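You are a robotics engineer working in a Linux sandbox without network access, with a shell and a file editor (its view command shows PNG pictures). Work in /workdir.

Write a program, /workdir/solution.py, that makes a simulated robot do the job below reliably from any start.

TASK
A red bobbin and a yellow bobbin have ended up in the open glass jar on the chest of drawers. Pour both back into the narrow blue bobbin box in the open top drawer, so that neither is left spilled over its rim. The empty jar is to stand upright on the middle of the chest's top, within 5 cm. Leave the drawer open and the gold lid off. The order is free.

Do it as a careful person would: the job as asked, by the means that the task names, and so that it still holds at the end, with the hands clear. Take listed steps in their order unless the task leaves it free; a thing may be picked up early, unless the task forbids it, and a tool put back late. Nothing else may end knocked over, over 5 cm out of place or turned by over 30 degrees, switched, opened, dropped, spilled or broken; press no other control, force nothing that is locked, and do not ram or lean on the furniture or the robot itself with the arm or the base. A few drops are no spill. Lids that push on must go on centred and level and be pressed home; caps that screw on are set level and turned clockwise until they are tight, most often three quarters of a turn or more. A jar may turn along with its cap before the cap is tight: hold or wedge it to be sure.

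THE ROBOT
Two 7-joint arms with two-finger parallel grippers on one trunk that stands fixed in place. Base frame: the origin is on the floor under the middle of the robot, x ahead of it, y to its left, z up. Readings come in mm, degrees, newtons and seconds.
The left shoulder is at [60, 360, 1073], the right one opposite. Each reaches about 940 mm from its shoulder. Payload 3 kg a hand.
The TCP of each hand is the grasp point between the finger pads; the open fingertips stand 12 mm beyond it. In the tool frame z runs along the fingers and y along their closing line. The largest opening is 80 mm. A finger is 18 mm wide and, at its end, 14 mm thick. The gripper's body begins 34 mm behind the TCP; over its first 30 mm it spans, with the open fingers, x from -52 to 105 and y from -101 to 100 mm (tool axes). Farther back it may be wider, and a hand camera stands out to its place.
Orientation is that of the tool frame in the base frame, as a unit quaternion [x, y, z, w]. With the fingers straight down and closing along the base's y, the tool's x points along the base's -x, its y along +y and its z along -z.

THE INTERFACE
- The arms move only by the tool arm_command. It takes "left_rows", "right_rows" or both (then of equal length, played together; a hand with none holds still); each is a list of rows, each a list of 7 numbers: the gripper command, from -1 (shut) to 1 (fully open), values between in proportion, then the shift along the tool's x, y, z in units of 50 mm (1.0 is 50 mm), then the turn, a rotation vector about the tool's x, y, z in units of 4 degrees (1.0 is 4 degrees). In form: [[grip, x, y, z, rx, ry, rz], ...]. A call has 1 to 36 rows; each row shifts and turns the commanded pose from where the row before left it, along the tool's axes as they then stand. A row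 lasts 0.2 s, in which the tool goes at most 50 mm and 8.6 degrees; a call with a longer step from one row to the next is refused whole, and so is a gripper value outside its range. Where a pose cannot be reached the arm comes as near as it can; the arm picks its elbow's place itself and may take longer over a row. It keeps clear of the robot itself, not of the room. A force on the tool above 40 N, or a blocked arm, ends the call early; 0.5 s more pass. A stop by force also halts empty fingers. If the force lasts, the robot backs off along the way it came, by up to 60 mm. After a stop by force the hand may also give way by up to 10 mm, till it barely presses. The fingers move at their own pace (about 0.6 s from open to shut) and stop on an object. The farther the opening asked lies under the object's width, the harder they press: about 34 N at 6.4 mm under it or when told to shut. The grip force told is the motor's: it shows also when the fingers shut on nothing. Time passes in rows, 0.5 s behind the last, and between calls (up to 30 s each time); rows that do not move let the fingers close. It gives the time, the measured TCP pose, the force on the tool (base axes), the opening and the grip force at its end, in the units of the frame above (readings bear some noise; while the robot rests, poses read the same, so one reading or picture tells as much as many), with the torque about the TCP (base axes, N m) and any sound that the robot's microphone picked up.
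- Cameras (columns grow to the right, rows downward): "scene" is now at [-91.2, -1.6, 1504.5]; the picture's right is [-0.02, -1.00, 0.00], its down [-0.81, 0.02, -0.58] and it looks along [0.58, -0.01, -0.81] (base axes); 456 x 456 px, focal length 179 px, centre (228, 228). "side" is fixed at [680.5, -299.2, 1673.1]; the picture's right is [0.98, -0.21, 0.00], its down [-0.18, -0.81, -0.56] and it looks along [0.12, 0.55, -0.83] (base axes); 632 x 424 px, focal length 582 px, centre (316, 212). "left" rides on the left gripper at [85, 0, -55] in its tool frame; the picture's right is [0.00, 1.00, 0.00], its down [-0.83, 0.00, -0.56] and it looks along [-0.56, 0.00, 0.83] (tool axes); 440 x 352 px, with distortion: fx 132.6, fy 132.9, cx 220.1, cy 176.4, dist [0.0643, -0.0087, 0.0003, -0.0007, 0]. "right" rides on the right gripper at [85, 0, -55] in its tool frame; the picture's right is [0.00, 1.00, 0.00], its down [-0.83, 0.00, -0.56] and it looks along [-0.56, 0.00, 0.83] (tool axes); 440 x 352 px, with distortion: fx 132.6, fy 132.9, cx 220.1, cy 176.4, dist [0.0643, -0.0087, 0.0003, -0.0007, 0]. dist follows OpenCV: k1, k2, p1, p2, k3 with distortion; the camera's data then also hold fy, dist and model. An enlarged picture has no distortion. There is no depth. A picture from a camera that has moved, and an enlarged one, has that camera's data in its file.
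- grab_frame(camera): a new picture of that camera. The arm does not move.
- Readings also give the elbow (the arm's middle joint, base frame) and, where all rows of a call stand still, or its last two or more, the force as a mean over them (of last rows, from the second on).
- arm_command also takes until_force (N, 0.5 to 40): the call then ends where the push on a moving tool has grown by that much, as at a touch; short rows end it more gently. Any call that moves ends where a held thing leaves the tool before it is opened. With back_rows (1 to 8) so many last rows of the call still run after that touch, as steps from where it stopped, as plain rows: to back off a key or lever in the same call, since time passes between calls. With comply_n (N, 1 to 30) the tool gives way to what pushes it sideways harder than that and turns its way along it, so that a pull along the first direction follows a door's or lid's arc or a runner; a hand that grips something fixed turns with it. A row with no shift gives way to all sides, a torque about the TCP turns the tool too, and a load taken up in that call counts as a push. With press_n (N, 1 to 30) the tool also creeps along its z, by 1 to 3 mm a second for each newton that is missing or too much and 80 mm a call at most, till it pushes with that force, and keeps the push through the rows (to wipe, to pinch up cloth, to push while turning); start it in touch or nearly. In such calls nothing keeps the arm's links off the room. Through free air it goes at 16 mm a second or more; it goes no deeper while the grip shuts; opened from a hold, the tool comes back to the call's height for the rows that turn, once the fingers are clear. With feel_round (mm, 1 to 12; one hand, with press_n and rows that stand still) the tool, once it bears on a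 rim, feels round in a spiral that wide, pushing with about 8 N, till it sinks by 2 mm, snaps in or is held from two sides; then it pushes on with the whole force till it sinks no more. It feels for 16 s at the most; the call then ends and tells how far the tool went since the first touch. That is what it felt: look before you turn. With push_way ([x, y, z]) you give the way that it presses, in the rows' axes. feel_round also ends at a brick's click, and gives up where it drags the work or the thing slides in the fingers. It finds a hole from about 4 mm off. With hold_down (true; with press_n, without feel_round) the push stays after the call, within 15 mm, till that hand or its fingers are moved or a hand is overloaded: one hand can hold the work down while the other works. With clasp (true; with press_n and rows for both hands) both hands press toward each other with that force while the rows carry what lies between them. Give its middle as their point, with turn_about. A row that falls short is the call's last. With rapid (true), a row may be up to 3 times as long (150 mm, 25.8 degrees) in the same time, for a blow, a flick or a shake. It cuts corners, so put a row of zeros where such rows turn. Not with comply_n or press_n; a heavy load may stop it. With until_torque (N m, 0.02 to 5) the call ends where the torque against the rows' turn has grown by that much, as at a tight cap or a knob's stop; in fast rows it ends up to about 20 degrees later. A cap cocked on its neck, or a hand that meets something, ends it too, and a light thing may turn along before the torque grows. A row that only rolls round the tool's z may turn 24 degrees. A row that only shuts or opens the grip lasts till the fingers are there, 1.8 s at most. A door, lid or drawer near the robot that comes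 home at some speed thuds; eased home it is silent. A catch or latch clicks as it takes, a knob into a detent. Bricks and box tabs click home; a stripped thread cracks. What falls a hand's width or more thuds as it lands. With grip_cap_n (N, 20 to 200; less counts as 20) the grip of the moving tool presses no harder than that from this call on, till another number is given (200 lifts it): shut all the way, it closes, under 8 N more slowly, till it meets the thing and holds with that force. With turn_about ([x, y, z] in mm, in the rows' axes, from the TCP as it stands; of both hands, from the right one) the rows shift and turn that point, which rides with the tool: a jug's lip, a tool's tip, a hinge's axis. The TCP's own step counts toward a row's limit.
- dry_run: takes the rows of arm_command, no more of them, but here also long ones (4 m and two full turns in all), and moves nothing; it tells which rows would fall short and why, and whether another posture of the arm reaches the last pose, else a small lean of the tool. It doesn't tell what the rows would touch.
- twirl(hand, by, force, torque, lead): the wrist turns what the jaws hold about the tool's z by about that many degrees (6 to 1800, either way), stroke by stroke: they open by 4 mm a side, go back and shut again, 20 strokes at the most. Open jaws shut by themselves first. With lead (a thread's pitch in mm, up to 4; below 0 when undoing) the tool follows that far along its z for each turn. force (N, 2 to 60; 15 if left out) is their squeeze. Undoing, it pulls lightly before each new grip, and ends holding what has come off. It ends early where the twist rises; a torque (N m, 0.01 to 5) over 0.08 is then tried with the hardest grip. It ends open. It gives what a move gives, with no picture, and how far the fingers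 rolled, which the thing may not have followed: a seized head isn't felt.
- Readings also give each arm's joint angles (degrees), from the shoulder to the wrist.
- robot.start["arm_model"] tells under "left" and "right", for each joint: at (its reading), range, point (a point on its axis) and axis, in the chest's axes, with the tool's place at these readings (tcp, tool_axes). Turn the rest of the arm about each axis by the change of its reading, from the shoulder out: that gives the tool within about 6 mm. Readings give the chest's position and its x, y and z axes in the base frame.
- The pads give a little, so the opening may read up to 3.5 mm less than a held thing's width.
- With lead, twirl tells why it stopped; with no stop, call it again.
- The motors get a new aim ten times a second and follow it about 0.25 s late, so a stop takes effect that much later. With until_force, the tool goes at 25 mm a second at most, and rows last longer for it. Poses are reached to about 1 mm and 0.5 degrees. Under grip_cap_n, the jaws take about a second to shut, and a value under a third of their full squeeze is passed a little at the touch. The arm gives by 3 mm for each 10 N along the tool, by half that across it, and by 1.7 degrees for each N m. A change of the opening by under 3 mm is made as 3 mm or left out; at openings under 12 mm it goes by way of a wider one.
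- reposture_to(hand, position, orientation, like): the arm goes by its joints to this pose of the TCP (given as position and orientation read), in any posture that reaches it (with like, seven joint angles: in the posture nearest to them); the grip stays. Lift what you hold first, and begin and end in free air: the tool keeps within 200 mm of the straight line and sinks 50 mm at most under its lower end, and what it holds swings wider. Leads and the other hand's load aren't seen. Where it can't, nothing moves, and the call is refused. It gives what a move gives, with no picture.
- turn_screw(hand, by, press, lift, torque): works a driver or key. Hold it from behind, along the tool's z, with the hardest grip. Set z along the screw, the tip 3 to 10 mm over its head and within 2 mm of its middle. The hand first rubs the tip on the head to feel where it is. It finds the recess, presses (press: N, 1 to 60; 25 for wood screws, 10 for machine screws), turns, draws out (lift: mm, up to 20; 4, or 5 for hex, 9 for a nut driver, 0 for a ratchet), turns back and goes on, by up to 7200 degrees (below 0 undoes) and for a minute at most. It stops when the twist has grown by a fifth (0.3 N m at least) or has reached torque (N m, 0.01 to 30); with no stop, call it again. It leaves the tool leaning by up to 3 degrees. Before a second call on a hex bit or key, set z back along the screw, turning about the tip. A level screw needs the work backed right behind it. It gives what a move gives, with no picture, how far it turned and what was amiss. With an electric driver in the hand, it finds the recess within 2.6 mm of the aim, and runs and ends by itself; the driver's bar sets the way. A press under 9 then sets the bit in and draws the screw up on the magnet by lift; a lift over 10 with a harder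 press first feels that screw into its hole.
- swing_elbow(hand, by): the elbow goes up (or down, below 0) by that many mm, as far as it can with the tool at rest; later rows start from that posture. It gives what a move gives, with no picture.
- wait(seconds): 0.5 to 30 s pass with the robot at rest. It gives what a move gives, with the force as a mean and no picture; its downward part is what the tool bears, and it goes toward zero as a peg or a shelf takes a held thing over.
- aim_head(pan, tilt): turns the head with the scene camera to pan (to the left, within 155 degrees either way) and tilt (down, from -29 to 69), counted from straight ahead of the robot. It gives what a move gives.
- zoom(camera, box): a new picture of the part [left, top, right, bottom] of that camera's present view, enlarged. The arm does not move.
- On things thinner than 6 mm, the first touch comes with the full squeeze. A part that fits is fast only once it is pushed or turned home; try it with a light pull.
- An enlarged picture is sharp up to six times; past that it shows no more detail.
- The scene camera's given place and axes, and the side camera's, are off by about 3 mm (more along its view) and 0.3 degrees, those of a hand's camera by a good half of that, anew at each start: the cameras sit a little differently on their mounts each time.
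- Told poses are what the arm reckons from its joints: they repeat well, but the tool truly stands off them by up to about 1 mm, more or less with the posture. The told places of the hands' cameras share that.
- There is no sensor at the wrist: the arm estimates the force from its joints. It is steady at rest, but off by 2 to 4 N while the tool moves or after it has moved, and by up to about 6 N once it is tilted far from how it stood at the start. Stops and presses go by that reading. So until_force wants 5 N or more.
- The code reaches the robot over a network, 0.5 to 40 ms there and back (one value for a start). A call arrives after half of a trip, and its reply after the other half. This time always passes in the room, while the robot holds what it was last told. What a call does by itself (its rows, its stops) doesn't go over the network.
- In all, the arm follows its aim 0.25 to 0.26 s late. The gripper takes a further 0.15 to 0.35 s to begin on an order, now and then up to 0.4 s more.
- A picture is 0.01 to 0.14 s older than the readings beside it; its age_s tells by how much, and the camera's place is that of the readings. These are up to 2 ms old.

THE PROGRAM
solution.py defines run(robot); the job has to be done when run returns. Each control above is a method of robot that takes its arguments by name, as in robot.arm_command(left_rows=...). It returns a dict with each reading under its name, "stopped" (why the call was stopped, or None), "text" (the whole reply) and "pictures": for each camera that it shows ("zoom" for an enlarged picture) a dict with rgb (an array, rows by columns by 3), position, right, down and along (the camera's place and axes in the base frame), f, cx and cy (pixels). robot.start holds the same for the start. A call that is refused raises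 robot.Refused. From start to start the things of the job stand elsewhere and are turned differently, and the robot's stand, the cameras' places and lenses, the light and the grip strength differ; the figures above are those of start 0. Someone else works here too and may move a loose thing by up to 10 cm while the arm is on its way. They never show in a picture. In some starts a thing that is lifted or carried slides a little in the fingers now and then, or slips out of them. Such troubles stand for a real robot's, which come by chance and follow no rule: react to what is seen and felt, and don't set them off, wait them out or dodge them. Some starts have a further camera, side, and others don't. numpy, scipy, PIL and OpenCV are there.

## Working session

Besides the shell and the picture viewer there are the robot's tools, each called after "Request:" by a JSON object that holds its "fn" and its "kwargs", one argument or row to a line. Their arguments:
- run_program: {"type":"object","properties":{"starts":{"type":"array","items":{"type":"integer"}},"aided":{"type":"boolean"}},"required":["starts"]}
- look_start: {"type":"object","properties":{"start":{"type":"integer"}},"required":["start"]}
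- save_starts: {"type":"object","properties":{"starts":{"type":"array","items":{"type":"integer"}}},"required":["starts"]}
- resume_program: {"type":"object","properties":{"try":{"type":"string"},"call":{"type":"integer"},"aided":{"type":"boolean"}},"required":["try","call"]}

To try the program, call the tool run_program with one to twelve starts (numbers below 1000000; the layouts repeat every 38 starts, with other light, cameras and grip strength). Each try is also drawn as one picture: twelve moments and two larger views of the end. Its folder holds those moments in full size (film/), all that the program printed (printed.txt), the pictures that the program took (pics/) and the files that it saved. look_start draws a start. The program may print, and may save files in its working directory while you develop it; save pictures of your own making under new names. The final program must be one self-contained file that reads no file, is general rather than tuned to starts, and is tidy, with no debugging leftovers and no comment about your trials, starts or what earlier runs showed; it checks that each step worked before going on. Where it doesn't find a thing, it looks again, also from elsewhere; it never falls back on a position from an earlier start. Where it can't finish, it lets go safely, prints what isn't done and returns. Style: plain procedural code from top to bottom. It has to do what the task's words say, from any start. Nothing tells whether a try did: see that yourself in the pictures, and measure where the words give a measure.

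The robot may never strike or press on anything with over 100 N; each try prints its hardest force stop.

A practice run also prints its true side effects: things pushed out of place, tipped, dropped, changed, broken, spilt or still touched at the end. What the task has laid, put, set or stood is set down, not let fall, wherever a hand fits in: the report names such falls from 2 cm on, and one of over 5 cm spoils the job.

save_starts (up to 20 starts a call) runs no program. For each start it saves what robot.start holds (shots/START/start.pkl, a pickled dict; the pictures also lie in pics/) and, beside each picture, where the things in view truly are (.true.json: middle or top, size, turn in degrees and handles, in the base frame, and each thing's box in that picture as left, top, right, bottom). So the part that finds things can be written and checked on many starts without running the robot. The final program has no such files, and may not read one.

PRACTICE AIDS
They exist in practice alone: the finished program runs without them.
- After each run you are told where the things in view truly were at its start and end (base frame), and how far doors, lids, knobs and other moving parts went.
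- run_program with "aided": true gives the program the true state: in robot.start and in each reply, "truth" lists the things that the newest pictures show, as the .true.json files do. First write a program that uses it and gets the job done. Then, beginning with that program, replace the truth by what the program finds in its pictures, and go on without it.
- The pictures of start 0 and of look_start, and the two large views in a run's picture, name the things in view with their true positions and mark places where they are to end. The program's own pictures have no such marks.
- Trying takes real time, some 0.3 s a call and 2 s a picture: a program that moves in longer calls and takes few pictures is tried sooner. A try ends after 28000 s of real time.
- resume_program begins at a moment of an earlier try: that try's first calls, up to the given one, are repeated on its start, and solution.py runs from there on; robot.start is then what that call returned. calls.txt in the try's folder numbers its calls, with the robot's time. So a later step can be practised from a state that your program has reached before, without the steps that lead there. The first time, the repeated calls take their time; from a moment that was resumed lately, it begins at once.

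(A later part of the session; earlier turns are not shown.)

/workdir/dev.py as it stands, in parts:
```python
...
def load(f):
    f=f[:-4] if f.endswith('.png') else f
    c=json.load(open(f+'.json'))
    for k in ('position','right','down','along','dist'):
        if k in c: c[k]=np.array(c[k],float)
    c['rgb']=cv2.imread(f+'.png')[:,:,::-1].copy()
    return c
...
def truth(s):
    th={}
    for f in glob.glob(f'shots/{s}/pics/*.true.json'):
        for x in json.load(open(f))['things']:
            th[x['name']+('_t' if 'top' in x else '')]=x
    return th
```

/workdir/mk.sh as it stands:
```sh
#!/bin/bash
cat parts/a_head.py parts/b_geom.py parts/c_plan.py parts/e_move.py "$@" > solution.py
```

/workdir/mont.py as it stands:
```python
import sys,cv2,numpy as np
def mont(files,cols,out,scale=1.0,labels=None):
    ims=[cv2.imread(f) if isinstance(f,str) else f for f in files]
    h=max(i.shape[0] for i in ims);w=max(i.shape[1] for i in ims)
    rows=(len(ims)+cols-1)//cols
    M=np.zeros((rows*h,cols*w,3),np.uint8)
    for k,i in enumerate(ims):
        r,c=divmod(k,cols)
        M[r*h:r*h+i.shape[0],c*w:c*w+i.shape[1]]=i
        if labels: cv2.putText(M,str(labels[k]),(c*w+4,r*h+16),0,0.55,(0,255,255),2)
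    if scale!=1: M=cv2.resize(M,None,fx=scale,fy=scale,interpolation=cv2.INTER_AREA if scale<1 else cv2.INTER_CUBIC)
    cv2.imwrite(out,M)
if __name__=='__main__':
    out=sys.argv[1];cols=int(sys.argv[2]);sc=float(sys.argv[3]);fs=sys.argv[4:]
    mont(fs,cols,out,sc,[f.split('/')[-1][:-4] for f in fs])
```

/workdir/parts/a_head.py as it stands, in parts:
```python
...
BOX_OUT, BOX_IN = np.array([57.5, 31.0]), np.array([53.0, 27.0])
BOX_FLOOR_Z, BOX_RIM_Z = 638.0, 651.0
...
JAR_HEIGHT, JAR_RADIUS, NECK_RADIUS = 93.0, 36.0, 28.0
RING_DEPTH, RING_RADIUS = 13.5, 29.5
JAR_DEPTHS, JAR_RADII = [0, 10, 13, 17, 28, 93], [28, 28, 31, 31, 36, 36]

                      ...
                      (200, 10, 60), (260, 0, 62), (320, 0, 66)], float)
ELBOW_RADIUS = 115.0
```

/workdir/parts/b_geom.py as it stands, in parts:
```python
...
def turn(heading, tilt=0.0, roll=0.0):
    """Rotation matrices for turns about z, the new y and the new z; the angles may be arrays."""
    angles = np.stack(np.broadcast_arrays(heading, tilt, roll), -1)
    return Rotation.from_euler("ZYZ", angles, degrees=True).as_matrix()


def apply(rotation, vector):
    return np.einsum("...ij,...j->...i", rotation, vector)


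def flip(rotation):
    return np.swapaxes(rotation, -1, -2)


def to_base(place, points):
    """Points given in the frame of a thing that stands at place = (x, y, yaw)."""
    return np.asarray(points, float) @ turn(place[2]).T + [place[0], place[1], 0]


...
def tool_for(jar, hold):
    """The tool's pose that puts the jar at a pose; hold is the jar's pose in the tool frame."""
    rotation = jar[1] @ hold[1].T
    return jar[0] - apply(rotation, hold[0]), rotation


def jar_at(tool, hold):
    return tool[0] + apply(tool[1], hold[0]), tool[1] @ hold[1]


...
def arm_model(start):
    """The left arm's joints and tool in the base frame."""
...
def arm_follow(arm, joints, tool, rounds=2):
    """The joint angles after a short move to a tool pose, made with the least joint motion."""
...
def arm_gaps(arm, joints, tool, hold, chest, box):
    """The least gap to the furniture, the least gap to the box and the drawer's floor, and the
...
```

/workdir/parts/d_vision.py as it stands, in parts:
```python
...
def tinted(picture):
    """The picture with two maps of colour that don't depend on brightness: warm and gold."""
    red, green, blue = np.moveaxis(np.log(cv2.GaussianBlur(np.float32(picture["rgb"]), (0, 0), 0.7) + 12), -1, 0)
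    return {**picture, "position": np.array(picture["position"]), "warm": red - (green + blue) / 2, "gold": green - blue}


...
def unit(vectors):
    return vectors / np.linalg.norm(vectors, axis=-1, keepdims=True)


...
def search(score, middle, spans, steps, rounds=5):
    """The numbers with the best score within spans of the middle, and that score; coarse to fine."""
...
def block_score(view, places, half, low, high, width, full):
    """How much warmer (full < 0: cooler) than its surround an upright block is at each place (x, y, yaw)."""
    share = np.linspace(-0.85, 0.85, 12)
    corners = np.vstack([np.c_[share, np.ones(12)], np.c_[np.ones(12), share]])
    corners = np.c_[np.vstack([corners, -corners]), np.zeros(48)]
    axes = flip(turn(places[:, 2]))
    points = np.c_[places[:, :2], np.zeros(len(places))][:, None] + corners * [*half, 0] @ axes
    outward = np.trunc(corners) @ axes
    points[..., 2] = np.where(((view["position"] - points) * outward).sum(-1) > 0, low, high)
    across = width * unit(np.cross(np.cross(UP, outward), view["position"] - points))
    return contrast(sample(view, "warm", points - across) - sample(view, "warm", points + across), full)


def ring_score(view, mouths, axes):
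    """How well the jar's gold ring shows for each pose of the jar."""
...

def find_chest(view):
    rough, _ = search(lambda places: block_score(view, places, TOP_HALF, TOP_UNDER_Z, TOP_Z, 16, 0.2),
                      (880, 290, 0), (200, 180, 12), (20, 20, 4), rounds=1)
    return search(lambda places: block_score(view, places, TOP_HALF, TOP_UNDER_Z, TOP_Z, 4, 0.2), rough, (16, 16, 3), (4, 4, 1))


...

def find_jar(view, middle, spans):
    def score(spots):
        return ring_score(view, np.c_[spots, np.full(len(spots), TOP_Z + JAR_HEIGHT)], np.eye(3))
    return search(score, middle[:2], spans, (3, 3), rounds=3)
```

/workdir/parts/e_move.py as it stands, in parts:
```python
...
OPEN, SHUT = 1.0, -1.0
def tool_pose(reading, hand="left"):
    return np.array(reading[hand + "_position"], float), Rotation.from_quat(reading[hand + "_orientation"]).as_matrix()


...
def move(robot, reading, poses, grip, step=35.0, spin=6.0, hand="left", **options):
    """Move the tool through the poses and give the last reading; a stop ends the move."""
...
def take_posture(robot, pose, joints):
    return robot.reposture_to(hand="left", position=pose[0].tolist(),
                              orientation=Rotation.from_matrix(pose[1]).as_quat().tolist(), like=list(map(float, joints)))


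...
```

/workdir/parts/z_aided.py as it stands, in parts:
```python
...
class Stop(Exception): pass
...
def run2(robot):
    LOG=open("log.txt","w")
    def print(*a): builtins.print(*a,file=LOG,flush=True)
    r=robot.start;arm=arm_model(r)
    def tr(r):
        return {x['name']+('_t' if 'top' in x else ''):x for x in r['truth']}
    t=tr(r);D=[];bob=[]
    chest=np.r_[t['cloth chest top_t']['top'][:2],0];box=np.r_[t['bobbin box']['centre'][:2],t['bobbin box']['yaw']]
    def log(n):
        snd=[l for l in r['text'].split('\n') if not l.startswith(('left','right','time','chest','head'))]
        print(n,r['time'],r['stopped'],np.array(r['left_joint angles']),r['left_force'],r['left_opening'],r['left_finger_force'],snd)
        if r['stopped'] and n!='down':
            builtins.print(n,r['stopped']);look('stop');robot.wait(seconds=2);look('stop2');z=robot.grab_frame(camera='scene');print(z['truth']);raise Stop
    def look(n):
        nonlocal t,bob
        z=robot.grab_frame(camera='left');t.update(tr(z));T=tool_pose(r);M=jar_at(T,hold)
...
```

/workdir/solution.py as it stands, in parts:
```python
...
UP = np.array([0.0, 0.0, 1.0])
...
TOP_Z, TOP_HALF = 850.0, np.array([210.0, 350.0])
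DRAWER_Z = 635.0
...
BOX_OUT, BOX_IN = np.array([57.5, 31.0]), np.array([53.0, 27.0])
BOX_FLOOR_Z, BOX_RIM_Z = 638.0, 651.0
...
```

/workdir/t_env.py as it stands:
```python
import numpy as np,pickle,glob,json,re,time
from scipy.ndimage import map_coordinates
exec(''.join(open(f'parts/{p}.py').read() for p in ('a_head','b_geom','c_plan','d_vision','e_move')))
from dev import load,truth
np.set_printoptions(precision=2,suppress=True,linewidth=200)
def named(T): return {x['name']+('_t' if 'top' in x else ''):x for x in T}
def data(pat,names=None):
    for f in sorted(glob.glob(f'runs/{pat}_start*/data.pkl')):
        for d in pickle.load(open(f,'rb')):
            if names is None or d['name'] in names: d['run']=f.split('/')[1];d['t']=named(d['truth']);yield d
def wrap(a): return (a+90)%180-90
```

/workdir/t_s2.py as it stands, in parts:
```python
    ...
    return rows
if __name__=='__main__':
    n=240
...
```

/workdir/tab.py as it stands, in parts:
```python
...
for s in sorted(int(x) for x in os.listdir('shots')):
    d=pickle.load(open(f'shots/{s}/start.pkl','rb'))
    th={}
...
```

```bash
cd /workdir; cat v/s3.txt; python - <<'E'
s=open('parts/d_vision.py').read()
s=s.replace("""    across = width * unit(np.cross(np.cross(UP, outward), view["position"] - points))
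""","""    back = view["position"] - points
    across = unit(np.cross(np.cross(UP, outward), back)) * (width + 1.3 * np.linalg.norm(back, axis=-1, keepdims=True) / view["f"])
""")
s=s[:s.index("def find_chest")]+'''def find_chest(views):
    def score(width):
        return lambda places: np.mean([block_score(view, places, TOP_HALF, TOP_UNDER_Z, TOP_Z, width, 0.2) for view in views], 0)
    rough, _ = search(score(12), (880, 290, 0), (200, 180, 12), (20, 20, 4), rounds=1)
    return search(score(0), rough, (16, 16, 3), (4, 4, 1))


def find_box(view, middle, spans):
    def score(width):
        return lambda places: block_score(view, places, BOX_OUT, DRAWER_Z, BOX_RIM_Z, width, -0.12)
    rough, _ = search(score(7), (*middle[:2], 0), (*spans, 84), (12, 12, 14), rounds=1)
    return search(score(0), rough, (9, 9, 9), (3, 3, 3))


'''+s[s.index("def find_jar"):]
open('parts/d_vision.py','w').write(s)
E
cat > t_v2.py <<'E'
from t_env import *
import itertools
for run,g in itertools.groupby(data('008'),lambda d:d['run']):
    g={d['name']:d for d in g};t=g['survey']['t'];C=np.r_[t['cloth chest top_t']['top'][:2],0];B=np.r_[t['bobbin box']['centre'][:2],t['bobbin box']['yaw']]
    V={k:tinted(d['pic']) for k,d in g.items()};o=run+' '
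    for vs in (['survey'],['pre'],['survey','pre']):
        c,sc=find_chest([V[k] for k in vs]);o+=f"{(c-C).round(1)} {sc:.2f} "
    o+='| box '
    for k in ('survey','high','low','low2'):
        if k in V:
            b,sb=find_box(V[k],to_base(C,[-315,0,0]),(150,270));e=b-B;e[2]=wrap(e[2]);o+=f"{e.round(1)} {sb:.2f} "
    o+='| jar '
    for k in ('pre','near','at'):
        j,sj=find_jar(V[k],C,(185,325));o+=f"{(j-g[k]['t']['button jar']['centre'][:2]).round(1)} {sj:.2f} "
    print(re.sub(r' +',' ',o))
E
python t_v2.py
```

```text
h25 low                  out  0.7 high  0.0 jar  0.0 | run [19. 35. 60.] stand 0.63 first [114. 123. 132.] second [125. 130. 137.]
h25 high                 out  1.0 high  0.3 jar  0.0 | run [19. 35. 59.] stand 0.66 first [113. 123. 132.] second [125. 130. 136.]
008_start11 [ 2.2 -0.4 0. ] 0.57 [ 0.9 1.2 -0.1] 0.50 [ 1. 0.9 -0.1] 0.53 | box [3. 1.8 0.1] 0.66 [ 1.2 -1.1 -0. ] 0.66 [-2.6 4. 0.1] 0.47 [ 72.9 -160.4 -61. ] 0.46 | jar [-2. -2.6] 0.25 [-1.6 -2.2] 0.32 [ 1. -0.7] 0.49 
008_start12 [ 5.6 -3.8 0.2] 0.52 [1. 2. 0.4] 0.53 [2.9 1.5 0.3] 0.51 | box [ 4.5 -1.5 0. ] 0.58 [1.3 2.5 0.6] 0.62 [0.1 2.7 0.2] 0.67 [-0. 2.9 0.7] 0.70 | jar [-2.3 -2.6] 0.25 [-2.6 -3.4] 0.30 [ 0.3 -1.5] 0.48 
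008_start13 [ 0.2 -0.1 0.1] 0.47 [-4.5 1. -0. ] 0.43 [-2.2 1.5 0.1] 0.43 | box [-0.4 -1. -0.1] 0.65 [-0.7 0.8 0.5] 0.61 [-1.5 2.4 0.8] 0.63 [-1.7 2.6 1.5] 0.60 | jar [-4.6 -1.7] 0.23 [-4.2 -0.6] 0.33 [-3.8 0.1] 0.61 
008_start14 [ 4.6 3.9 -0.4] 0.51 [-0.5 -2.8 0.2] 0.52 [ 1.4 -2.4 0.1] 0.50 | box [ 0.7 0.8 -1.3] 0.61 [ 0. -2. -0.6] 0.65 [ 0.9 -2.7 -0.1] 0.48 [ 0.8 -2.7 0.2] 0.47 | jar [-0.1 -2. ] 0.33 [ 0.3 -2. ] 0.46 [-0.5 -2. ] 0.71 
008_start15 [ 3.5 -1.2 0.2] 0.51 [-3. 1.5 0. ] 0.49 [-0.6 0.8 -0.2] 0.47 | box [ 0.4 -1.9 -0.6] 0.67 [ 0.3 -0.7 -0.4] 0.65 [-1.1 -0.2 0.1] 0.70 [-0.7 0. 0.1] 0.69 | jar [-4.2 -0.5] 0.25 [-3.8 -0.5] 0.41 [-3.1 0.2] 0.61 
008_start16 [1.2 3.2 0. ] 0.42 [-0.5 0.9 0.5] 0.52 [0.5 0.9 0.2] 0.46 | box [-0.9 -4.6 -0.5] 0.62 | jar [-0.2 0.4] 0.28 [-0.2 1.1] 0.36 [-1.7 -0.4] 0.66 
008_start17 [ 3.4 -1.5 -0. ] 0.44 [1.4 1.9 0.1] 0.52 [2. 1.5 0. ] 0.48 | box [1.5 1.9 0. ] 0.61 [ 0.5 -1.4 0.4] 0.65 [-0.3 -1.3 0.3] 0.68 [ 0.7 -1.2 0.3] 0.68 | jar [-2.3 -1.9] 0.30 [-2. -2.3] 0.33 [ 0.3 -0.4] 0.51 
008_start18 [ 1.9 -1.6 0.1] 0.55 [-1. 0.4 0.5] 0.51 [-0.4 -0.1 0.2] 0.52 | box [ 0.5 0.7 -0.2] 0.63 [ 0.6 -0.4 -0.6] 0.63 [ 1.5 0.5 -0.5] 0.66 [ 2. 0.6 -0.4] 0.64 | jar [-1.6 -2.3] 0.26 [-1.2 -1.9] 0.41 [-1.2 -1.9] 0.63 
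008_start19 [-0.2 -4.4 -0.3] 0.43 [0. 3.2 0.5] 0.51 [-0.4 0.5 0.3] 0.45 | box [-0.9 0.4 0.8] 0.54 [-1.5 -1.6 0. ] 0.54 [-1.6 0.2 0.6] 0.51 [-1.4 -0.2 -0.1] 0.51 | jar [-2.3 -1.9] 0.27 [-2.7 -2.6] 0.37 [-1.2 -1.5] 0.55 
008_start20 [-1.6 -1. 0.3] 0.47 [ 2.1 -0.4 0.4] 0.50 [ 0.6 -0.6 0.5] 0.47 | box [-1.2 0.4 -0.2] 0.59 [2. 2.6 0.1] 0.64 [3.6 1.1 0.1] 0.58 [ 22.9 -220.4 58.8] 0.66 | jar [ 3.3 -0.6] 0.24 [3.3 0.1] 0.33 [ 2.5 -0.3] 0.70 
008_start21 [-1.5 -2.1 -0.3] 0.49 [ 4.5 2.6 -0.3] 0.58 [ 2.4 -0.6 -0.2] 0.50 | box [-2.7 0.2 -0.6] 0.58 [2.1 1.3 0.5] 0.63 [ -25.3 -325.5 -43.7] 0.68 [ -23.7 -358. -40.7] 0.69 | jar [1.7 0.8] 0.30 [1. 0.8] 0.39 [0.6 0.4] 0.67 
008_start22 [ 4.5 -3.2 -0.2] 0.48 [-2.5 -0.5 0.3] 0.45 [ 0.2 -1. -0.1] 0.44 | box [ 0.4 -1.1 1.9] 0.55 [ 0.9 -0.7 0.8] 0.59 [ 1.4 1.2 -0.2] 0.57 [ -51.2 -211.6 -67.1] 0.55 | jar [-1.4 -1.9] 0.23 [-1.4 -1.9] 0.39 [-1.4 -2.6] 0.64 
```

```bash
cd /workdir; cat >> parts/d_vision.py <<'E'


def hold_with(slide):
    """The jar's pose in the tool frame, for rows of its slide (x, y, z, pitch) about the TCP from the grasp."""
    rotation = turn(0, GRASP_PITCH + 90 + slide[..., 3], 180) @ turn(0)
    rotation = flip(rotation)
    return apply(rotation, GRASP_MOUTH) + slide[..., :3], rotation


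def find_hold(view, tool):
    def score(slides):
        return ring_score(view, *jar_at(tool, hold_with(slides)))
    return search(score, (0, 0, 0, 0), (24, 3, 15, 32), (3, 3, 3, 8), rounds=4)
E
python - <<'E'
s=open('/workdir/parts/a_head.py').read()
s=s.replace("JAR_DEPTHS,","GRASP_PITCH, GRASP_MOUTH = 4.0, np.array([5.0, 0.0, 39.6])\nJAR_DEPTHS,")
open('/workdir/parts/a_head.py','w').write(s)
E
cat > t_v3.py <<'E'
from t_env import *
import sys,itertools
RING_DEPTH,RING_RADIUS=map(float,sys.argv[1:3]);E=[]
for d in data('008',('lift','low','over','high','142','back')):
    v=tinted(d['pic']);t0=time.time();s,sc=find_hold(v,d['tool']);M=jar_at(d['tool'],hold_with(s));j=d['t']['button jar']
    cen=M[0]-46.5*M[1][:,2];tilt=np.degrees(np.arccos(M[1][2,2]))
    e=np.r_[(cen-j['centre'])@M[1],tilt-j['tilt'],sc];E.append(e)
    if len(sys.argv)>3: print(d['run'],d['name'],s.round(1),e.round(2),round(time.time()-t0,1))
E=np.array(E);print(RING_DEPTH,RING_RADIUS,np.median(E,0),E.std(0))
E
for a in "13.5 29.5" "13.5 28.5"; do python t_v3.py $a; done;  python t_v3.py 13.5 29.5 v | head -40
```

```text
13.5 29.5 [ 0.78 -0.63 -2.78 -0.58  0.69] [1.72 1.32 1.64 1.04 0.05]
13.5 28.5 [ 0.78 -0.63 -2.78 -0.58  0.69] [1.72 1.32 1.64 1.04 0.05]
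008_start11 lift [-4.1  0.   3.   1.5] [ 3.21 -1.08 -4.59  1.39  0.65] 0.1
008_start11 high [-4.3  0.2  1.9 -0.5] [ 3.73  0.41 -4.42  0.6   0.73] 0.2
008_start11 low [-4.7  0.2  2.2  1. ] [ 4.24  0.39 -4.13 -1.3   0.7 ] 0.1
008_start11 142 [-4.9  0.   2.2  1. ] [ 4.14  1.5  -4.52 -1.11  0.64] 0.1
008_start11 back [-4.9  0.2  2.1  1. ] [ 3.95  1.07 -4.35 -1.41  0.71] 0.2
008_start11 over [-4.5  0.4  3.   0. ] [ 2.68 -1.41 -5.4   0.29  0.63] 0.1
008_start12 lift [-5.4  1.3  3.9  1.5] [ 3.3  -1.63 -5.77  0.36  0.68] 0.1
008_start12 high [-9.   1.5  2.2  6. ] [ 1.24 -1.73 -6.6  -0.66  0.69] 0.2
008_start12 low [-8.6  1.5  2.2  6. ] [ 1.34 -1.47 -6.56 -0.85  0.7 ] 0.1
008_start12 142 [-7.7  1.7  1.9 10. ] [ 1.11 -1.16 -6.78 -1.1   0.7 ] 0.2
008_start12 back [-7.3  1.3  1.1  9. ] [-0.05 -0.75 -6.29 -0.06  0.72] 0.1
008_start12 over [-11.4   1.5   3.2  13.5] [ 1.37 -1.55 -6.68  1.45  0.73] 0.2
008_start13 lift [-4.1 -1.7 -1.1  1. ] [-1.41  2.08 -3.87 -0.26  0.69] 0.2
008_start13 high [-4.1 -1.7 -2.1  1. ] [-0.66  2.48 -2.27 -1.11  0.65] 0.1
008_start13 low [-3.6 -1.7 -2.6  0. ] [-1.8   2.03 -2.17  0.16  0.65] 0.2
008_start13 142 [-4.3 -1.7 -1.9  2.5] [-1.34  2.26 -2.55 -0.55  0.57] 0.1
008_start13 back [-4.1 -1.7 -1.9  2.5] [-1.63  2.54 -1.92 -0.59  0.66] 0.1
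008_start13 over [-6.9 -2.1 -0.8  4.5] [-1.77  2.47 -3.92  0.53  0.71] 0.2
008_start14 lift [-1.1  1.5 -0.6  1.5] [-0.57 -1.06 -0.35  1.37  0.69] 0.1
008_start14 high [-1.3  0.9 -0.9  1.5] [-0.67 -0.53 -0.79 -1.46  0.75] 0.2
008_start14 low [-1.1  0.9 -1.9  1. ] [-1.45 -1.24 -1.16 -1.26  0.75] 0.1
008_start14 142 [-1.7  1.1 -1.3  1.5] [-1.25 -1.06 -1.78 -1.54  0.73] 0.2
008_start14 back [-1.1  1.1 -1.1  1.5] [-1.39 -0.63 -0.8  -1.56  0.74] 0.1
008_start14 over [-1.9  1.5  0.   1. ] [ 0.29 -1.15 -0.91  0.7   0.69] 0.1
008_start15 lift [-2.8 -2.4  0.   1. ] [ 0.49  2.08 -3.62  1.02  0.69] 0.2
008_start15 high [-2.2 -1.7 -1.3  1.5] [-0.96  1.73 -3.59 -1.58  0.73] 0.1
008_start15 low [-3.  -1.7 -0.9  1. ] [-0.19  1.82 -3.55 -1.04  0.72] 0.2
008_start15 142 [-3.6 -1.3 -0.6  1.5] [ 0.11  1.52 -4.32 -1.44  0.66] 0.2
008_start15 back [-2.8 -1.3 -1.1  1. ] [-0.33  1.56 -3.7  -1.02  0.72] 0.1
008_start15 over [-3.  -2.1  0.4  0.5] [ 0.75  1.87 -3.31  0.24  0.7 ] 0.1
008_start16 lift [-0.8 -0.8 -0.8  0.5] [-0.58  0.18 -0.65  0.47  0.66] 0.1
008_start17 lift [-5.1 -0.2  2.4  1. ] [ 1.73  0.22 -4.24  0.21  0.69] 0.1
008_start17 high [-5.8  0.2  1.3  2.5] [ 1.29 -0.04 -4.69 -2.51  0.69] 0.1
008_start17 low [-5.6  0.4  1.1  1.5] [ 1.2   0.24 -4.56 -1.5   0.68] 0.1
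008_start17 142 [-6.   0.2  1.1  1.5] [ 1.18  0.15 -5.   -0.8   0.58] 0.1
008_start17 back [-5.1  0.4  0.8  1. ] [ 1.06 -0.35 -3.94 -0.85  0.68] 0.1
008_start17 over [-5.6 -0.4  3.   1. ] [ 2.79  0.05 -5.3   0.81  0.7 ] 0.2
008_start18 lift [-2.1  0.8  0.8  0.5] [ 0.8  -0.7  -2.47  0.49  0.7 ] 0.1
008_start18 high [-2.4  1.1  0.   2. ] [-0.29 -1.19 -3.2  -1.87  0.73] 0.2
008_start18 low [-2.4  1.3  0.2  1.5] [-0.3  -0.9  -2.42 -1.49  0.71] 0.1
```

```bash
cd /workdir; cat > t_v3.py <<'E'
from t_env import *
import t_env,sys
D=[(d,tinted(d['pic'])) for d in data('008',('lift','low','pre','near'))]
for dep,rad in ((13.5,29.5),(15,29.5),(15,30.5),(16,30.5),(15,31.5),(14,31.5),(13,30.5)):
    t_env.RING_DEPTH,t_env.RING_RADIUS=dep,rad;E=[];F=[]
    for d,v in D:
        j=d['t']['button jar']
        if d['name'] in('lift','low'):
            s,sc=find_hold(v,d['tool']);M=jar_at(d['tool'],hold_with(s))
            cen=M[0]-46.5*M[1][:,2];tilt=np.degrees(np.arccos(M[1][2,2]))
            E.append(np.r_[(cen-j['centre'])@M[1],(tilt-j['tilt']) if d['name']=='low' else np.nan,sc])
        else:
            p,sc=find_jar(v,j['centre'],(15,15));F.append(np.r_[(p-j['centre'][:2])@turn(30)[:2,:2],sc])
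    print(dep,rad,np.nanmean(E,0),np.nanstd(E,0),np.mean(F,0),np.std(F,0))
E
python t_v3.py; cat v/s3.txt
```

```text
13.5 29.5 [ 0.81 -0.26 -2.9  -1.02  0.68] [1.75 1.26 1.64 0.5  0.03] [-1.77 -0.51  0.32] [2.17 1.16 0.06]
15 29.5 [ 0.73 -0.25 -1.34 -0.9   0.68] [1.7  1.26 1.66 0.54 0.03] [ 0.37 -0.36  0.35] [2.38 1.19 0.07]
15 30.5 [ 2.53 -0.27 -3.69 -0.85  0.68] [1.75 1.3  1.69 0.47 0.03] [ 0.81 -0.94  0.26] [2.17 1.33 0.09]
16 30.5 [ 2.48 -0.28 -2.63 -0.81  0.68] [1.74 1.29 1.65 0.43 0.03] [ 2.26 -0.64  0.29] [2.25 1.13 0.09]
15 31.5 [ 4.26 -0.26 -6.   -0.81  0.69] [1.8  1.33 1.81 0.46 0.03] [ 1.1  -2.38  0.17] [2.36 1.88 0.08]
14 31.5 [ 4.29 -0.25 -7.02 -0.73  0.69] [1.8  1.34 1.76 0.44 0.03] [-0.3  -2.73  0.14] [2.39 1.8  0.07]
13 30.5 [ 2.52 -0.28 -5.68 -0.89  0.68] [1.78 1.29 1.71 0.47 0.03] [-2.18 -1.86  0.2 ] [2.17 1.69 0.07]
h25 low                  out  0.7 high  0.0 jar  0.0 | run [19. 35. 60.] stand 0.63 first [114. 123. 132.] second [125. 130. 137.]
h25 high                 out  1.0 high  0.3 jar  0.0 | run [19. 35. 59.] stand 0.66 first [113. 123. 132.] second [125. 130. 136.]
h25 low drift            out  2.3 high  0.0 jar  0.0 | run [19. 33. 48.] stand 0.59 first [113. 123. 132.] second [125. 130. 136.]
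h25 low fast             out  0.0 high  0.0 jar  0.0 | run [21. 37. 59.] stand 0.54 first [123. 127. 141.] second [129. 132. 142.]
h25 low tremble          out  0.7 high  1.7 jar  0.0 | run [17. 33. 57.] stand 0.58 first [114. 122. 130.] second [123. 128. 134.]
```

```bash
cd /workdir; sed -i 's/RING_DEPTH, RING_RADIUS = 13.5, 29.5/RING_DEPTH, RING_RADIUS = 15.2, 29.1/' parts/a_head.py; sleep 570; cat v/s3.txt
```

```text
h25 low                  out  0.7 high  0.0 jar  0.0 | run [19. 35. 60.] stand 0.63 first [114. 123. 132.] second [125. 130. 137.]
h25 high                 out  1.0 high  0.3 jar  0.0 | run [19. 35. 59.] stand 0.66 first [113. 123. 132.] second [125. 130. 136.]
h25 low drift            out  2.3 high  0.0 jar  0.0 | run [19. 33. 48.] stand 0.59 first [113. 123. 132.] second [125. 130. 136.]
h25 low fast             out  0.0 high  0.0 jar  0.0 | run [21. 37. 59.] stand 0.54 first [123. 127. 141.] second [129. 132. 142.]
h25 low tremble          out  0.7 high  1.7 jar  0.0 | run [17. 33. 57.] stand 0.58 first [114. 122. 130.] second [123. 128. 134.]
h45 low                  out  1.0 high  1.0 jar  0.0 | run [18. 33. 59.] stand 0.59 first [116. 128. 140.] second [126. 135. 140.]
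h45 high                 out  0.3 high  0.0 jar  0.0 | run [17. 33. 59.] stand 0.63 first [118. 130. 141.] second [127. 135. 141.]
h45 low drift            out  0.3 high  0.0 jar  0.0 | run [20. 33. 52.] stand 0.61 first [117. 129. 141.] second [127. 134. 141.]
h45 low fast             out  0.7 high  0.0 jar  0.0 | run [19. 33. 59.] stand 0.56 first [124. 130. 142.] second [129. 140. 143.]
h45 low tremble          out  0.7 high  0.0 jar  0.0 | run [16. 32. 54.] stand 0.59 first [116. 126. 136.] second [124. 131. 137.]
h65 low                  out  1.3 high  0.7 jar  0.0 | run [17. 30. 56.] stand 0.66 first [113. 123. 135.] second [125. 131. 139.]
h65 high                 out  2.3 high  1.3 jar  0.0 | run [12. 31. 59.] stand 0.65 first [113. 122. 137.] second [125. 131. 140.]
h65 low drift            out  1.3 high  0.0 jar  0.0 | run [18. 30. 45.] stand 0.64 first [113. 123. 136.] second [125. 130. 138.]
```

```bash
sleep 500; cat /workdir/v/s3.txt | tail -n +6
```

```text
h45 low                  out  1.0 high  1.0 jar  0.0 | run [18. 33. 59.] stand 0.59 first [116. 128. 140.] second [126. 135. 140.]
h45 high                 out  0.3 high  0.0 jar  0.0 | run [17. 33. 59.] stand 0.63 first [118. 130. 141.] second [127. 135. 141.]
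h45 low drift            out  0.3 high  0.0 jar  0.0 | run [20. 33. 52.] stand 0.61 first [117. 129. 141.] second [127. 134. 141.]
h45 low fast             out  0.7 high  0.0 jar  0.0 | run [19. 33. 59.] stand 0.56 first [124. 130. 142.] second [129. 140. 143.]
h45 low tremble          out  0.7 high  0.0 jar  0.0 | run [16. 32. 54.] stand 0.59 first [116. 126. 136.] second [124. 131. 137.]
h65 low                  out  1.3 high  0.7 jar  0.0 | run [17. 30. 56.] stand 0.66 first [113. 123. 135.] second [125. 131. 139.]
h65 high                 out  2.3 high  1.3 jar  0.0 | run [12. 31. 59.] stand 0.65 first [113. 122. 137.] second [125. 131. 140.]
h65 low drift            out  1.3 high  0.0 jar  0.0 | run [18. 30. 45.] stand 0.64 first [113. 123. 136.] second [125. 130. 138.]
h65 low fast             out  0.7 high  0.3 jar  0.0 | run [19. 33. 60.] stand 0.64 first [124. 128. 140.] second [129. 131. 142.]
h65 low tremble          out  2.0 high  1.0 jar  0.0 | run [16. 30. 51.] stand 0.63 first [113. 121. 130.] second [123. 128. 136.]
h90 low                  out  2.7 high  0.7 jar  0.0 | run [14. 30. 38.] stand 0.71 first [113. 116. 129.] second [125. 130. 140.]
h90 high                 out  2.0 high  0.0 jar  0.0 | run [12. 30. 41.] stand 0.68 first [113. 116. 127.] second [125. 129. 138.]
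h90 low drift            out  0.7 high  0.7 jar  0.0 | run [19. 29. 42.] stand 0.68 first [113. 116. 130.] second [125. 129. 137.]
h90 low fast             out  2.0 high  0.0 jar  0.0 | run [16. 30. 37.] stand 0.62 first [124. 129. 132.] second [129. 131. 142.]
h90 low tremble          out  2.0 high  1.3 jar  0.0 | run [13. 28. 40.] stand 0.68 first [111. 119. 128.] second [123. 127. 136.]
```

```bash
cd /workdir; tail -n 2 runs/008_start20/calls.txt; cat > parts/x2.py <<'E'
def run(robot):
    r=robot.start
    D=turn(0,180,0)
    r=move(robot,r,[(np.array([700,270,1080.]),tool_pose(r)[1])],OPEN)
    r=take_posture(robot,(np.array([600,400,1000.]),D),[0,0,0,120,0,70,0])
    z=robot.grab_frame(camera='left');print([(x['centre'],x['tilt']) for x in z['truth'] if x['name']=='thread bobbin'],r['left_joint angles'])
    robot.zoom(camera='left',box=[150,30,300,150])
    robot.zoom(camera='left',box=[165,80,240,140])
E
./mk.sh parts/x2.py
```

```text
45 80.7 s arm_command
46 80.7 s grab_frame
```

Request:
{"fn": "resume_program", "kwargs": {
  "try": "008_start20",
  "call": 46,
  "aided": true
}}

```text
start 20: the program ran to its end; ended at 86 s after 5 calls; force stops 0; side effects: none; picture: runs/009_start20/film.png
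truly, at the start (base frame, mm): button jar middle [750.0, 66.0, 896.0], turned -90.0 degrees; bobbin box top [626.0, 333.0, 638.0], turned 146.0 degrees; cloth chest top top [848.0, 270.0, 850.0], turned -90.0 degrees; bobbin box middle [626.0, 333.0, 643.0], turned 146.0 degrees; thread bobbin middle [750.0, 53.0, 860.0], turned -90.0 degrees; jar lid middle [850.0, -54.0, 857.0], turned -90.0 degrees
truly, at the end (base frame, mm): button jar middle [848.0, 271.0, 896.0], turned -90.0 degrees; bobbin box top [626.0, 333.0, 638.0], turned 146.0 degrees; cloth chest top top [848.0, 270.0, 850.0], turned -90.0 degrees; thread bobbin middle [578.0, 502.0, 646.0], turned 135.0 degrees; bobbin box middle [626.0, 333.0, 643.0], turned 146.0 degrees; thread bobbin middle [620.0, 350.0, 645.0], turned -38.0 degrees; top cloth chest drawer middle [473.0, 270.0, 684.0], slid to 310.0 (shut 0.0, open 313.0)
truly, parts that move: top cloth chest drawer slides from 0 (shut) to 313 (open) mm: 310 at the start, 310 to 310 on the way, 310 at the end; middle cloth chest drawer slides from 0 (shut) to 313 (open) mm: 0 at the start, 0 to 0 on the way, 0 at the end
[([578.0, 502.0, 646.0], 90), ([620.0, 350.0, 645.0], 0)] [-0.4, 3.6, -3.9, 125.1, 0.2, 51.4, -4.5]
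```

```bash
cd /workdir; ls runs/009_start20/pics | grep png | tail -5; python mont.py v/m.png 3 1.0 $(ls runs/009_start20/pics/*.png | tail -3)
```

```text
057_left.png
060_left.png
061_zoom.png
062_zoom.png
```

View /workdir/v/m.png

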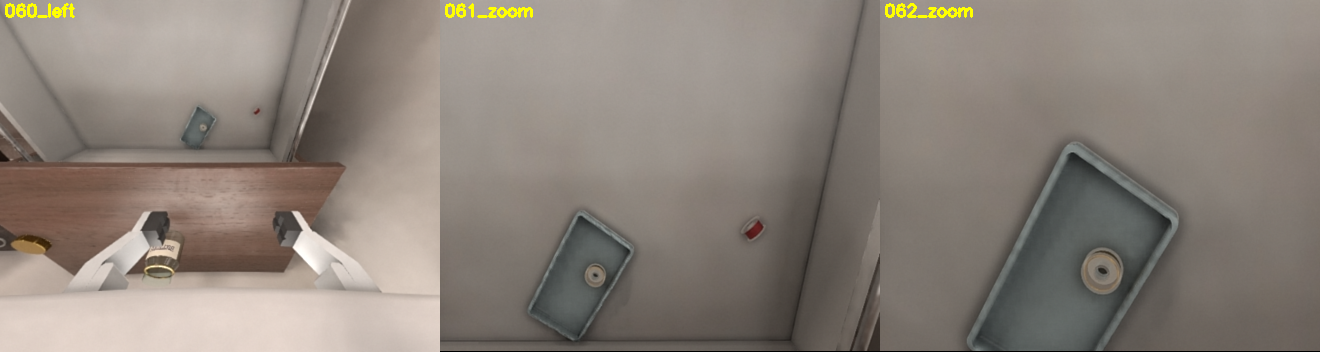

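```bash
cd /workdir; cp parts/c_plan.py v/c_plan_old.py; cat > parts/c_plan.py <<'E'
# ---------------------------------------------------------------- planning the pour
# The jar's state is a row (lip x, y, z, heading, tilt, roll): the lip is the lowest point of the
# mouth, the heading is the way it pours, and the roll turns the hand about the jar's axis.

def jar_pose(state):
    state = np.asarray(state, float)
    heading, tilt, roll = state[..., 3], state[..., 4], state[..., 5]
    return state[..., :3] - NECK_RADIUS * turn(heading, tilt)[..., 0], turn(heading, tilt, roll)


def blend(states, counts):
    """The states on straight lines between the given ones, so many on each line, without the first."""
    return [a + (b - a) * k / n for a, b, n in zip(states, states[1:], counts) for k in range(1, n + 1)]


def pour_states(choice, chest, box):
    """For rows of the pour's free numbers: the states of the way into the drawer, and of the pour.

    The lip draws back as the jar tilts, so that the second bobbin doesn't land on the first.
    """
    heading, roll_0, roll_1, along_0, across_0, along_1, across_1, z_mid, z_early, z_late, back, _ = choice.T
    same = np.ones(len(choice))
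    pour = []
    for tilt, share, early, late in zip(POUR_TILTS, (0, 0, 0, 1, 1), (1, 0.5, 0, 0, 0), (0, 0, 0, 0, 1)):
        lip = to_base(box, np.c_[along_0 + (along_1 - along_0) * share, across_0 + (across_1 - across_0) * share,
                                 z_mid + z_early * early + z_late * late])
        roll = roll_0 + (roll_1 - roll_0) * (tilt - POUR_TILTS[0]) / np.ptp(POUR_TILTS)
        pour.append(np.c_[lip, heading, tilt * same, roll])
    low = np.c_[pour[0][:, :3] - np.outer(back, turn(chest[2])[:, 0]) + 40 * UP, heading, 85 * same, roll_0]
    high = np.c_[low[:, :2], STATION[2] * same, heading, STATION_TILT * same, 0 * same]
    return [np.c_[np.outer(same, STATION), high[:, 3:]], high, low], pour


def station_posture(choice, arm, hold, station):
    """The joint angles at the station with the elbow as far in as each choice wants it."""
    joints = ELBOW_UP + np.outer(choice[:, -1], ELBOW_IN - ELBOW_UP)
    joints[:, 6] += choice[:, 0] - 90
    return arm_follow(arm, joints, tool_for(jar_pose(station), hold), rounds=3)


def pour_gaps(choice, arm, hold, chest, box):
    """The least gaps and joint margin along the whole pour of each choice."""
    way_in, pour = pour_states(choice, chest, box)
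    joints, gaps = station_posture(choice, arm, hold, way_in[0]), []
    for state in blend(way_in + pour, [3, 6, 3, 1, 1, 2, 1]):
        tool = tool_for(jar_pose(state), hold)
        joints = arm_follow(arm, joints, tool)
        gaps.append(arm_gaps(arm, joints, tool, hold, chest, box))
    return np.min(gaps, 0)


def landing(choice, box):
    """For each choice: how far inside the box the bobbins land, how far the first and the second
    can run before they meet its wall, and how far the lip draws away between them."""
    way = turn(choice[:, 0] - box[2])[:, :2, 0]
    lips = choice[:, 3:5], choice[:, 5:7]
    inside = np.min([BOX_IN - np.abs(lip + ahead * way) for lip in lips for ahead in (8, 24)], (0, 2))
    runs = [((BOX_IN - lip * np.sign(way)) / (np.abs(way) + 1e-6)).min(1) for lip in lips]
    drift = lips[1] - lips[0]
    return inside, *runs, np.linalg.norm(drift, axis=1) - np.maximum((drift * way).sum(1), 0)


def plan_pour(arm, hold, chest, box, near=None):
    """Search for the pour that lands the bobbins most safely and keeps the arm clear; with near,
    only among pours much like that one."""
    def cost(choices):
        choice = choices.T
        furniture, low, joint = pour_gaps(choice, arm, hold, chest, box)
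        inside, first_run, second_run, drift = landing(choice, box)
        lacks = [(22 - furniture) / 4, 12 - furniture, (5 - low) * 1.5, (16 - joint) / 3, (21 - inside) / 3,
                 12 - inside, (72 - first_run) / 8, (60 - second_run) / 10, (20 - drift) / 8]
        height = choice[:, 7] - BOX_FLOOR_Z + 0.3 * choice[:, 8] + 0.1 * choice[:, 9]
        return sum(np.maximum(lack, 0) ** 2 for lack in lacks) + height / 2.5 + np.abs(choice[:, 1] - choice[:, 2]) / 50

    bounds = np.array([(45, 290), (-70, 70), (-70, 70), (-42, 42), (-17, 17), (-42, 42), (-17, 17),
                       (BOX_FLOOR_Z + 8, BOX_FLOOR_Z + 45), (0, 25), (0, 35), (-30, 110), (0, 1)], float)
    if near is None:
        regions = [np.vstack([headings, bounds[1:]]) for headings in ((45, 110), (110, 190), (190, 290))]
    else:
        reach = [8, 10, 10, 10, 5, 10, 5, 25, 10, 20, 15, 0]
        regions = [np.clip(near[:, None] + np.outer(reach, [-1, 1]), bounds[:, :1], bounds[:, 1:])]
    found = [differential_evolution(cost, region, strategy="randtobest1bin", popsize=10, maxiter=60 if near is None else 30,
                                    x0=near, tol=0, mutation=(0.4, 0.9), recombination=0.9, polish=False,
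                                    vectorized=True, updating="deferred", seed=0) for region in regions]
    return min(found, key=lambda result: result.fun).x


E
cat >> parts/a_head.py <<'E'
POUR_TILTS = (102.0, 110.0, 118.0, 134.0, 144.0)
# Where the jar is turned to its heading and the elbow is set: in free air, well out from the shoulder.
STATION, STATION_TILT = np.array([690.0, 300.0, 940.0]), 75.0
# The arm's postures there for a heading of 90, from elbow up to elbow well in.
ELBOW_UP = np.array([41.0, 25, -38, 108, 17, 53, -94])
ELBOW_IN = np.array([75.0, 78, -92, 103, 78, 88, -124])


E
python - <<'E'
s=open('parts/a_head.py').read().replace("ELBOW_RADIUS = 115.0\n\n\nPOUR","ELBOW_RADIUS = 115.0\n\nPOUR");open('parts/a_head.py','w').write(s)
E
cat > t_p2.py <<'E'
from t_env import *
import sys,multiprocessing as mp
def one(s):
    st=pickle.load(open(f'shots/{s}/start.pkl','rb'));arm=arm_model(st);t=truth(s);hold=hold_with(np.zeros(4))
    chest=np.r_[t['cloth chest top_t']['top'][:2],0];box=np.r_[t['bobbin box']['centre'][:2],t['bobbin box']['yaw']]
    t0=time.time();x=plan_pour(arm,hold,chest,box);g=pour_gaps(x[None],arm,hold,chest,box).ravel()
    return s,x,re.sub(' +',' ',f"{s} rel {wrap(x[0]-box[2]):.0f} {x[:-1].round().astype(int)} {x[-1]:.1f} gaps {g.round()} land {np.ravel(landing(x[None],box)).round()} {time.time()-t0:.0f}s")
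if __name__=='__main__':
    with mp.Pool(2) as P:
        R=P.map(one,list(map(int,sys.argv[1:])) or range(38))
    for r in R: print(r[2])
    pickle.dump({r[0]:r[1] for r in R},open('v/plans.pkl','wb'))
E
OMP_NUM_THREADS=1 python t_p2.py
```

```text
0 rel -31 [ 62 -40 -62 -6 14 -18 3 655 3 21 11] 0.8 gaps [14. 5. 11.] land [17. 69. 58. 16.] 18s
1 rel 23 [225 16 -6 -11 -3 -29 -3 647 8 16 63] 0.7 gaps [21. 5. 15.] land [20. 70. 78. 18.] 17s
2 rel 24 [227 18 -7 11 3 29 3 647 9 14 82] 0.8 gaps [22. 5. 16.] land [21. 70. 76. 18.] 18s
3 rel -22 [107 -18 -17 -11 3 -29 6 646 8 16 48] 0.6 gaps [22. 5. 23.] land [21. 69. 88. 18.] 18s
4 rel 22 [118 -21 -10 13 3 35 3 646 9 18 43] 0.5 gaps [22. 5. 30.] land [21. 71. 81. 21.] 18s
5 rel -31 [ 97 1 1 12 -10 40 -11 650 8 35 -5] 0.3 gaps [19. 5. 37.] land [20. 71. 73. 28.] 17s
6 rel -22 [165 4 21 12 -2 38 -4 646 8 9 92] 0.5 gaps [22. 5. 17.] land [20. 70. 82. 25.] 17s
7 rel -23 [138 -22 3 -10 3 -28 3 646 8 16 59] 0.5 gaps [23. 5. 23.] land [21. 69. 78. 17.] 18s
8 rel -17 [100 -18 -18 -13 4 -30 5 646 9 16 40] 0.8 gaps [22. 5. 24.] land [24. 69. 87. 17.] 18s
9 rel 22 [ 84 -19 -18 -13 -3 -34 -3 646 9 9 4] 0.8 gaps [29. 5. 28.] land [21. 71. 81. 21.] 18s
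10 rel 49 [230 42 9 -16 15 3 15 651 5 29 89] 0.7 gaps [20. 5. 13.] land [18. 56. 56. 19.] 18s
11 rel 20 [136 14 14 12 3 30 6 646 8 16 58] 0.5 gaps [22. 5. 24.] land [22. 69. 88. 18.] 18s
12 rel 4 [248 2 2 16 4 34 -1 646 10 17 38] 0.6 gaps [23. 5. 16.] land [24. 70. 87. 18.] 18s
13 rel 20 [ 80 6 6 11 2 29 3 646 8 17 4] 0.4 gaps [24. 5. 28.] land [21. 69. 87. 18.] 19s
14 rel -49 [258 18 10 18 13 -9 14 651 6 2 24] 0.6 gaps [19. 5. 15.] land [19. 54. 54. 27.] 19s
15 rel 22 [113 -14 -9 12 3 35 4 646 8 18 42] 0.7 gaps [22. 5. 26.] land [21. 70. 82. 23.] 19s
16 rel 22 [ 64 -20 -20 -13 -3 -34 -4 646 9 9 5] 0.7 gaps [22. 5. 28.] land [21. 71. 83. 21.] 19s
17 rel 21 [114 1 4 -11 -2 -28 -5 646 8 16 41] 0.5 gaps [22. 5. 30.] land [21. 68. 87. 18.] 18s
18 rel 21 [103 -25 -21 -14 -2 -36 -2 646 9 9 44] 0.5 gaps [22. 5. 29.] land [21. 72. 83. 22.] 19s
19 rel 32 [241 16 2 -1 -7 -21 -10 649 9 16 64] 0.7 gaps [19. 5. 16.] land [21. 63. 69. 21.] 19s
20 rel -55 [ 91 -38 -40 23 17 -8 17 651 4 12 41] 0.6 gaps [17. 5. 13.] land [17. 53. 53. 31.] 19s
21 rel 14 [ 66 -40 -56 -42 3 -39 -11 652 5 18 16] 0.8 gaps [18. 5. 14.] land [18. 97. 94. 14.] 19s
22 rel 21 [ 64 -10 -10 -14 -3 -37 -3 646 9 18 2] 0.3 gaps [23. 5. 22.] land [21. 72. 81. 23.] 19s
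23 rel 22 [109 -18 -15 -14 -3 -38 -7 646 9 22 47] 0.6 gaps [22. 5. 40.] land [21. 72. 90. 24.] 19s
24 rel -21 [243 21 3 -11 2 -29 3 646 9 18 54] 0.7 gaps [20. 5. 15.] land [21. 68. 83. 18.] 19s
25 rel -25 [132 -4 4 -13 4 -38 4 647 8 18 67] 0.4 gaps [22. 5. 31.] land [20. 72. 72. 25.] 19s
26 rel -12 [ 64 -40 -60 42 -11 7 -10 653 2 19 14] 0.8 gaps [14. 5. 11.] land [17. 97. 61. 1.] 19s
27 rel -22 [132 13 12 14 -3 37 -3 646 9 15 72] 0.4 gaps [22. 5. 36.] land [21. 72. 79. 24.] 19s
28 rel 23 [228 -3 -19 15 3 36 5 646 9 9 33] 0.6 gaps [22. 5. 15.] land [21. 74. 81. 21.] 19s
29 rel -18 [177 37 36 -14 2 -37 5 646 9 14 81] 0.8 gaps [22. 5. 23.] land [21. 71. 95. 23.] 19s
30 rel 22 [ 83 -19 -19 13 3 35 3 646 9 9 21] 0.8 gaps [24. 5. 26.] land [21. 71. 82. 22.] 19s
31 rel -22 [104 -19 -19 -11 3 -28 7 646 8 15 47] 0.5 gaps [22. 5. 31.] land [21. 69. 87. 17.] 19s
32 rel -48 [129 -42 4 -17 -13 0 -13 651 6 2 73] 0.6 gaps [17. 5. 12.] land [20. 54. 54. 18.] 19s
33 rel 12 [ 90 -36 -33 16 -1 36 0 646 10 13 42] 0.5 gaps [22. 5. 18.] land [21. 71. 91. 20.] 19s
34 rel 22 [131 16 16 11 3 29 5 646 8 16 58] 0.5 gaps [27. 5. 21.] land [21. 69. 88. 18.] 19s
35 rel 20 [ 90 -28 -27 14 4 35 3 646 9 11 36] 0.6 gaps [22. 5. 27.] land [22. 71. 88. 21.] 19s
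36 rel 26 [ 85 -39 -39 10 4 40 9 647 8 14 36] 0.7 gaps [22. 5. 16.] land [21. 70. 82. 30.] 19s
37 rel -48 [110 -28 -14 15 15 -14 15 651 5 4 50] 0.5 gaps [23. 5. 16.] land [18. 56. 56. 29.] 19s
```

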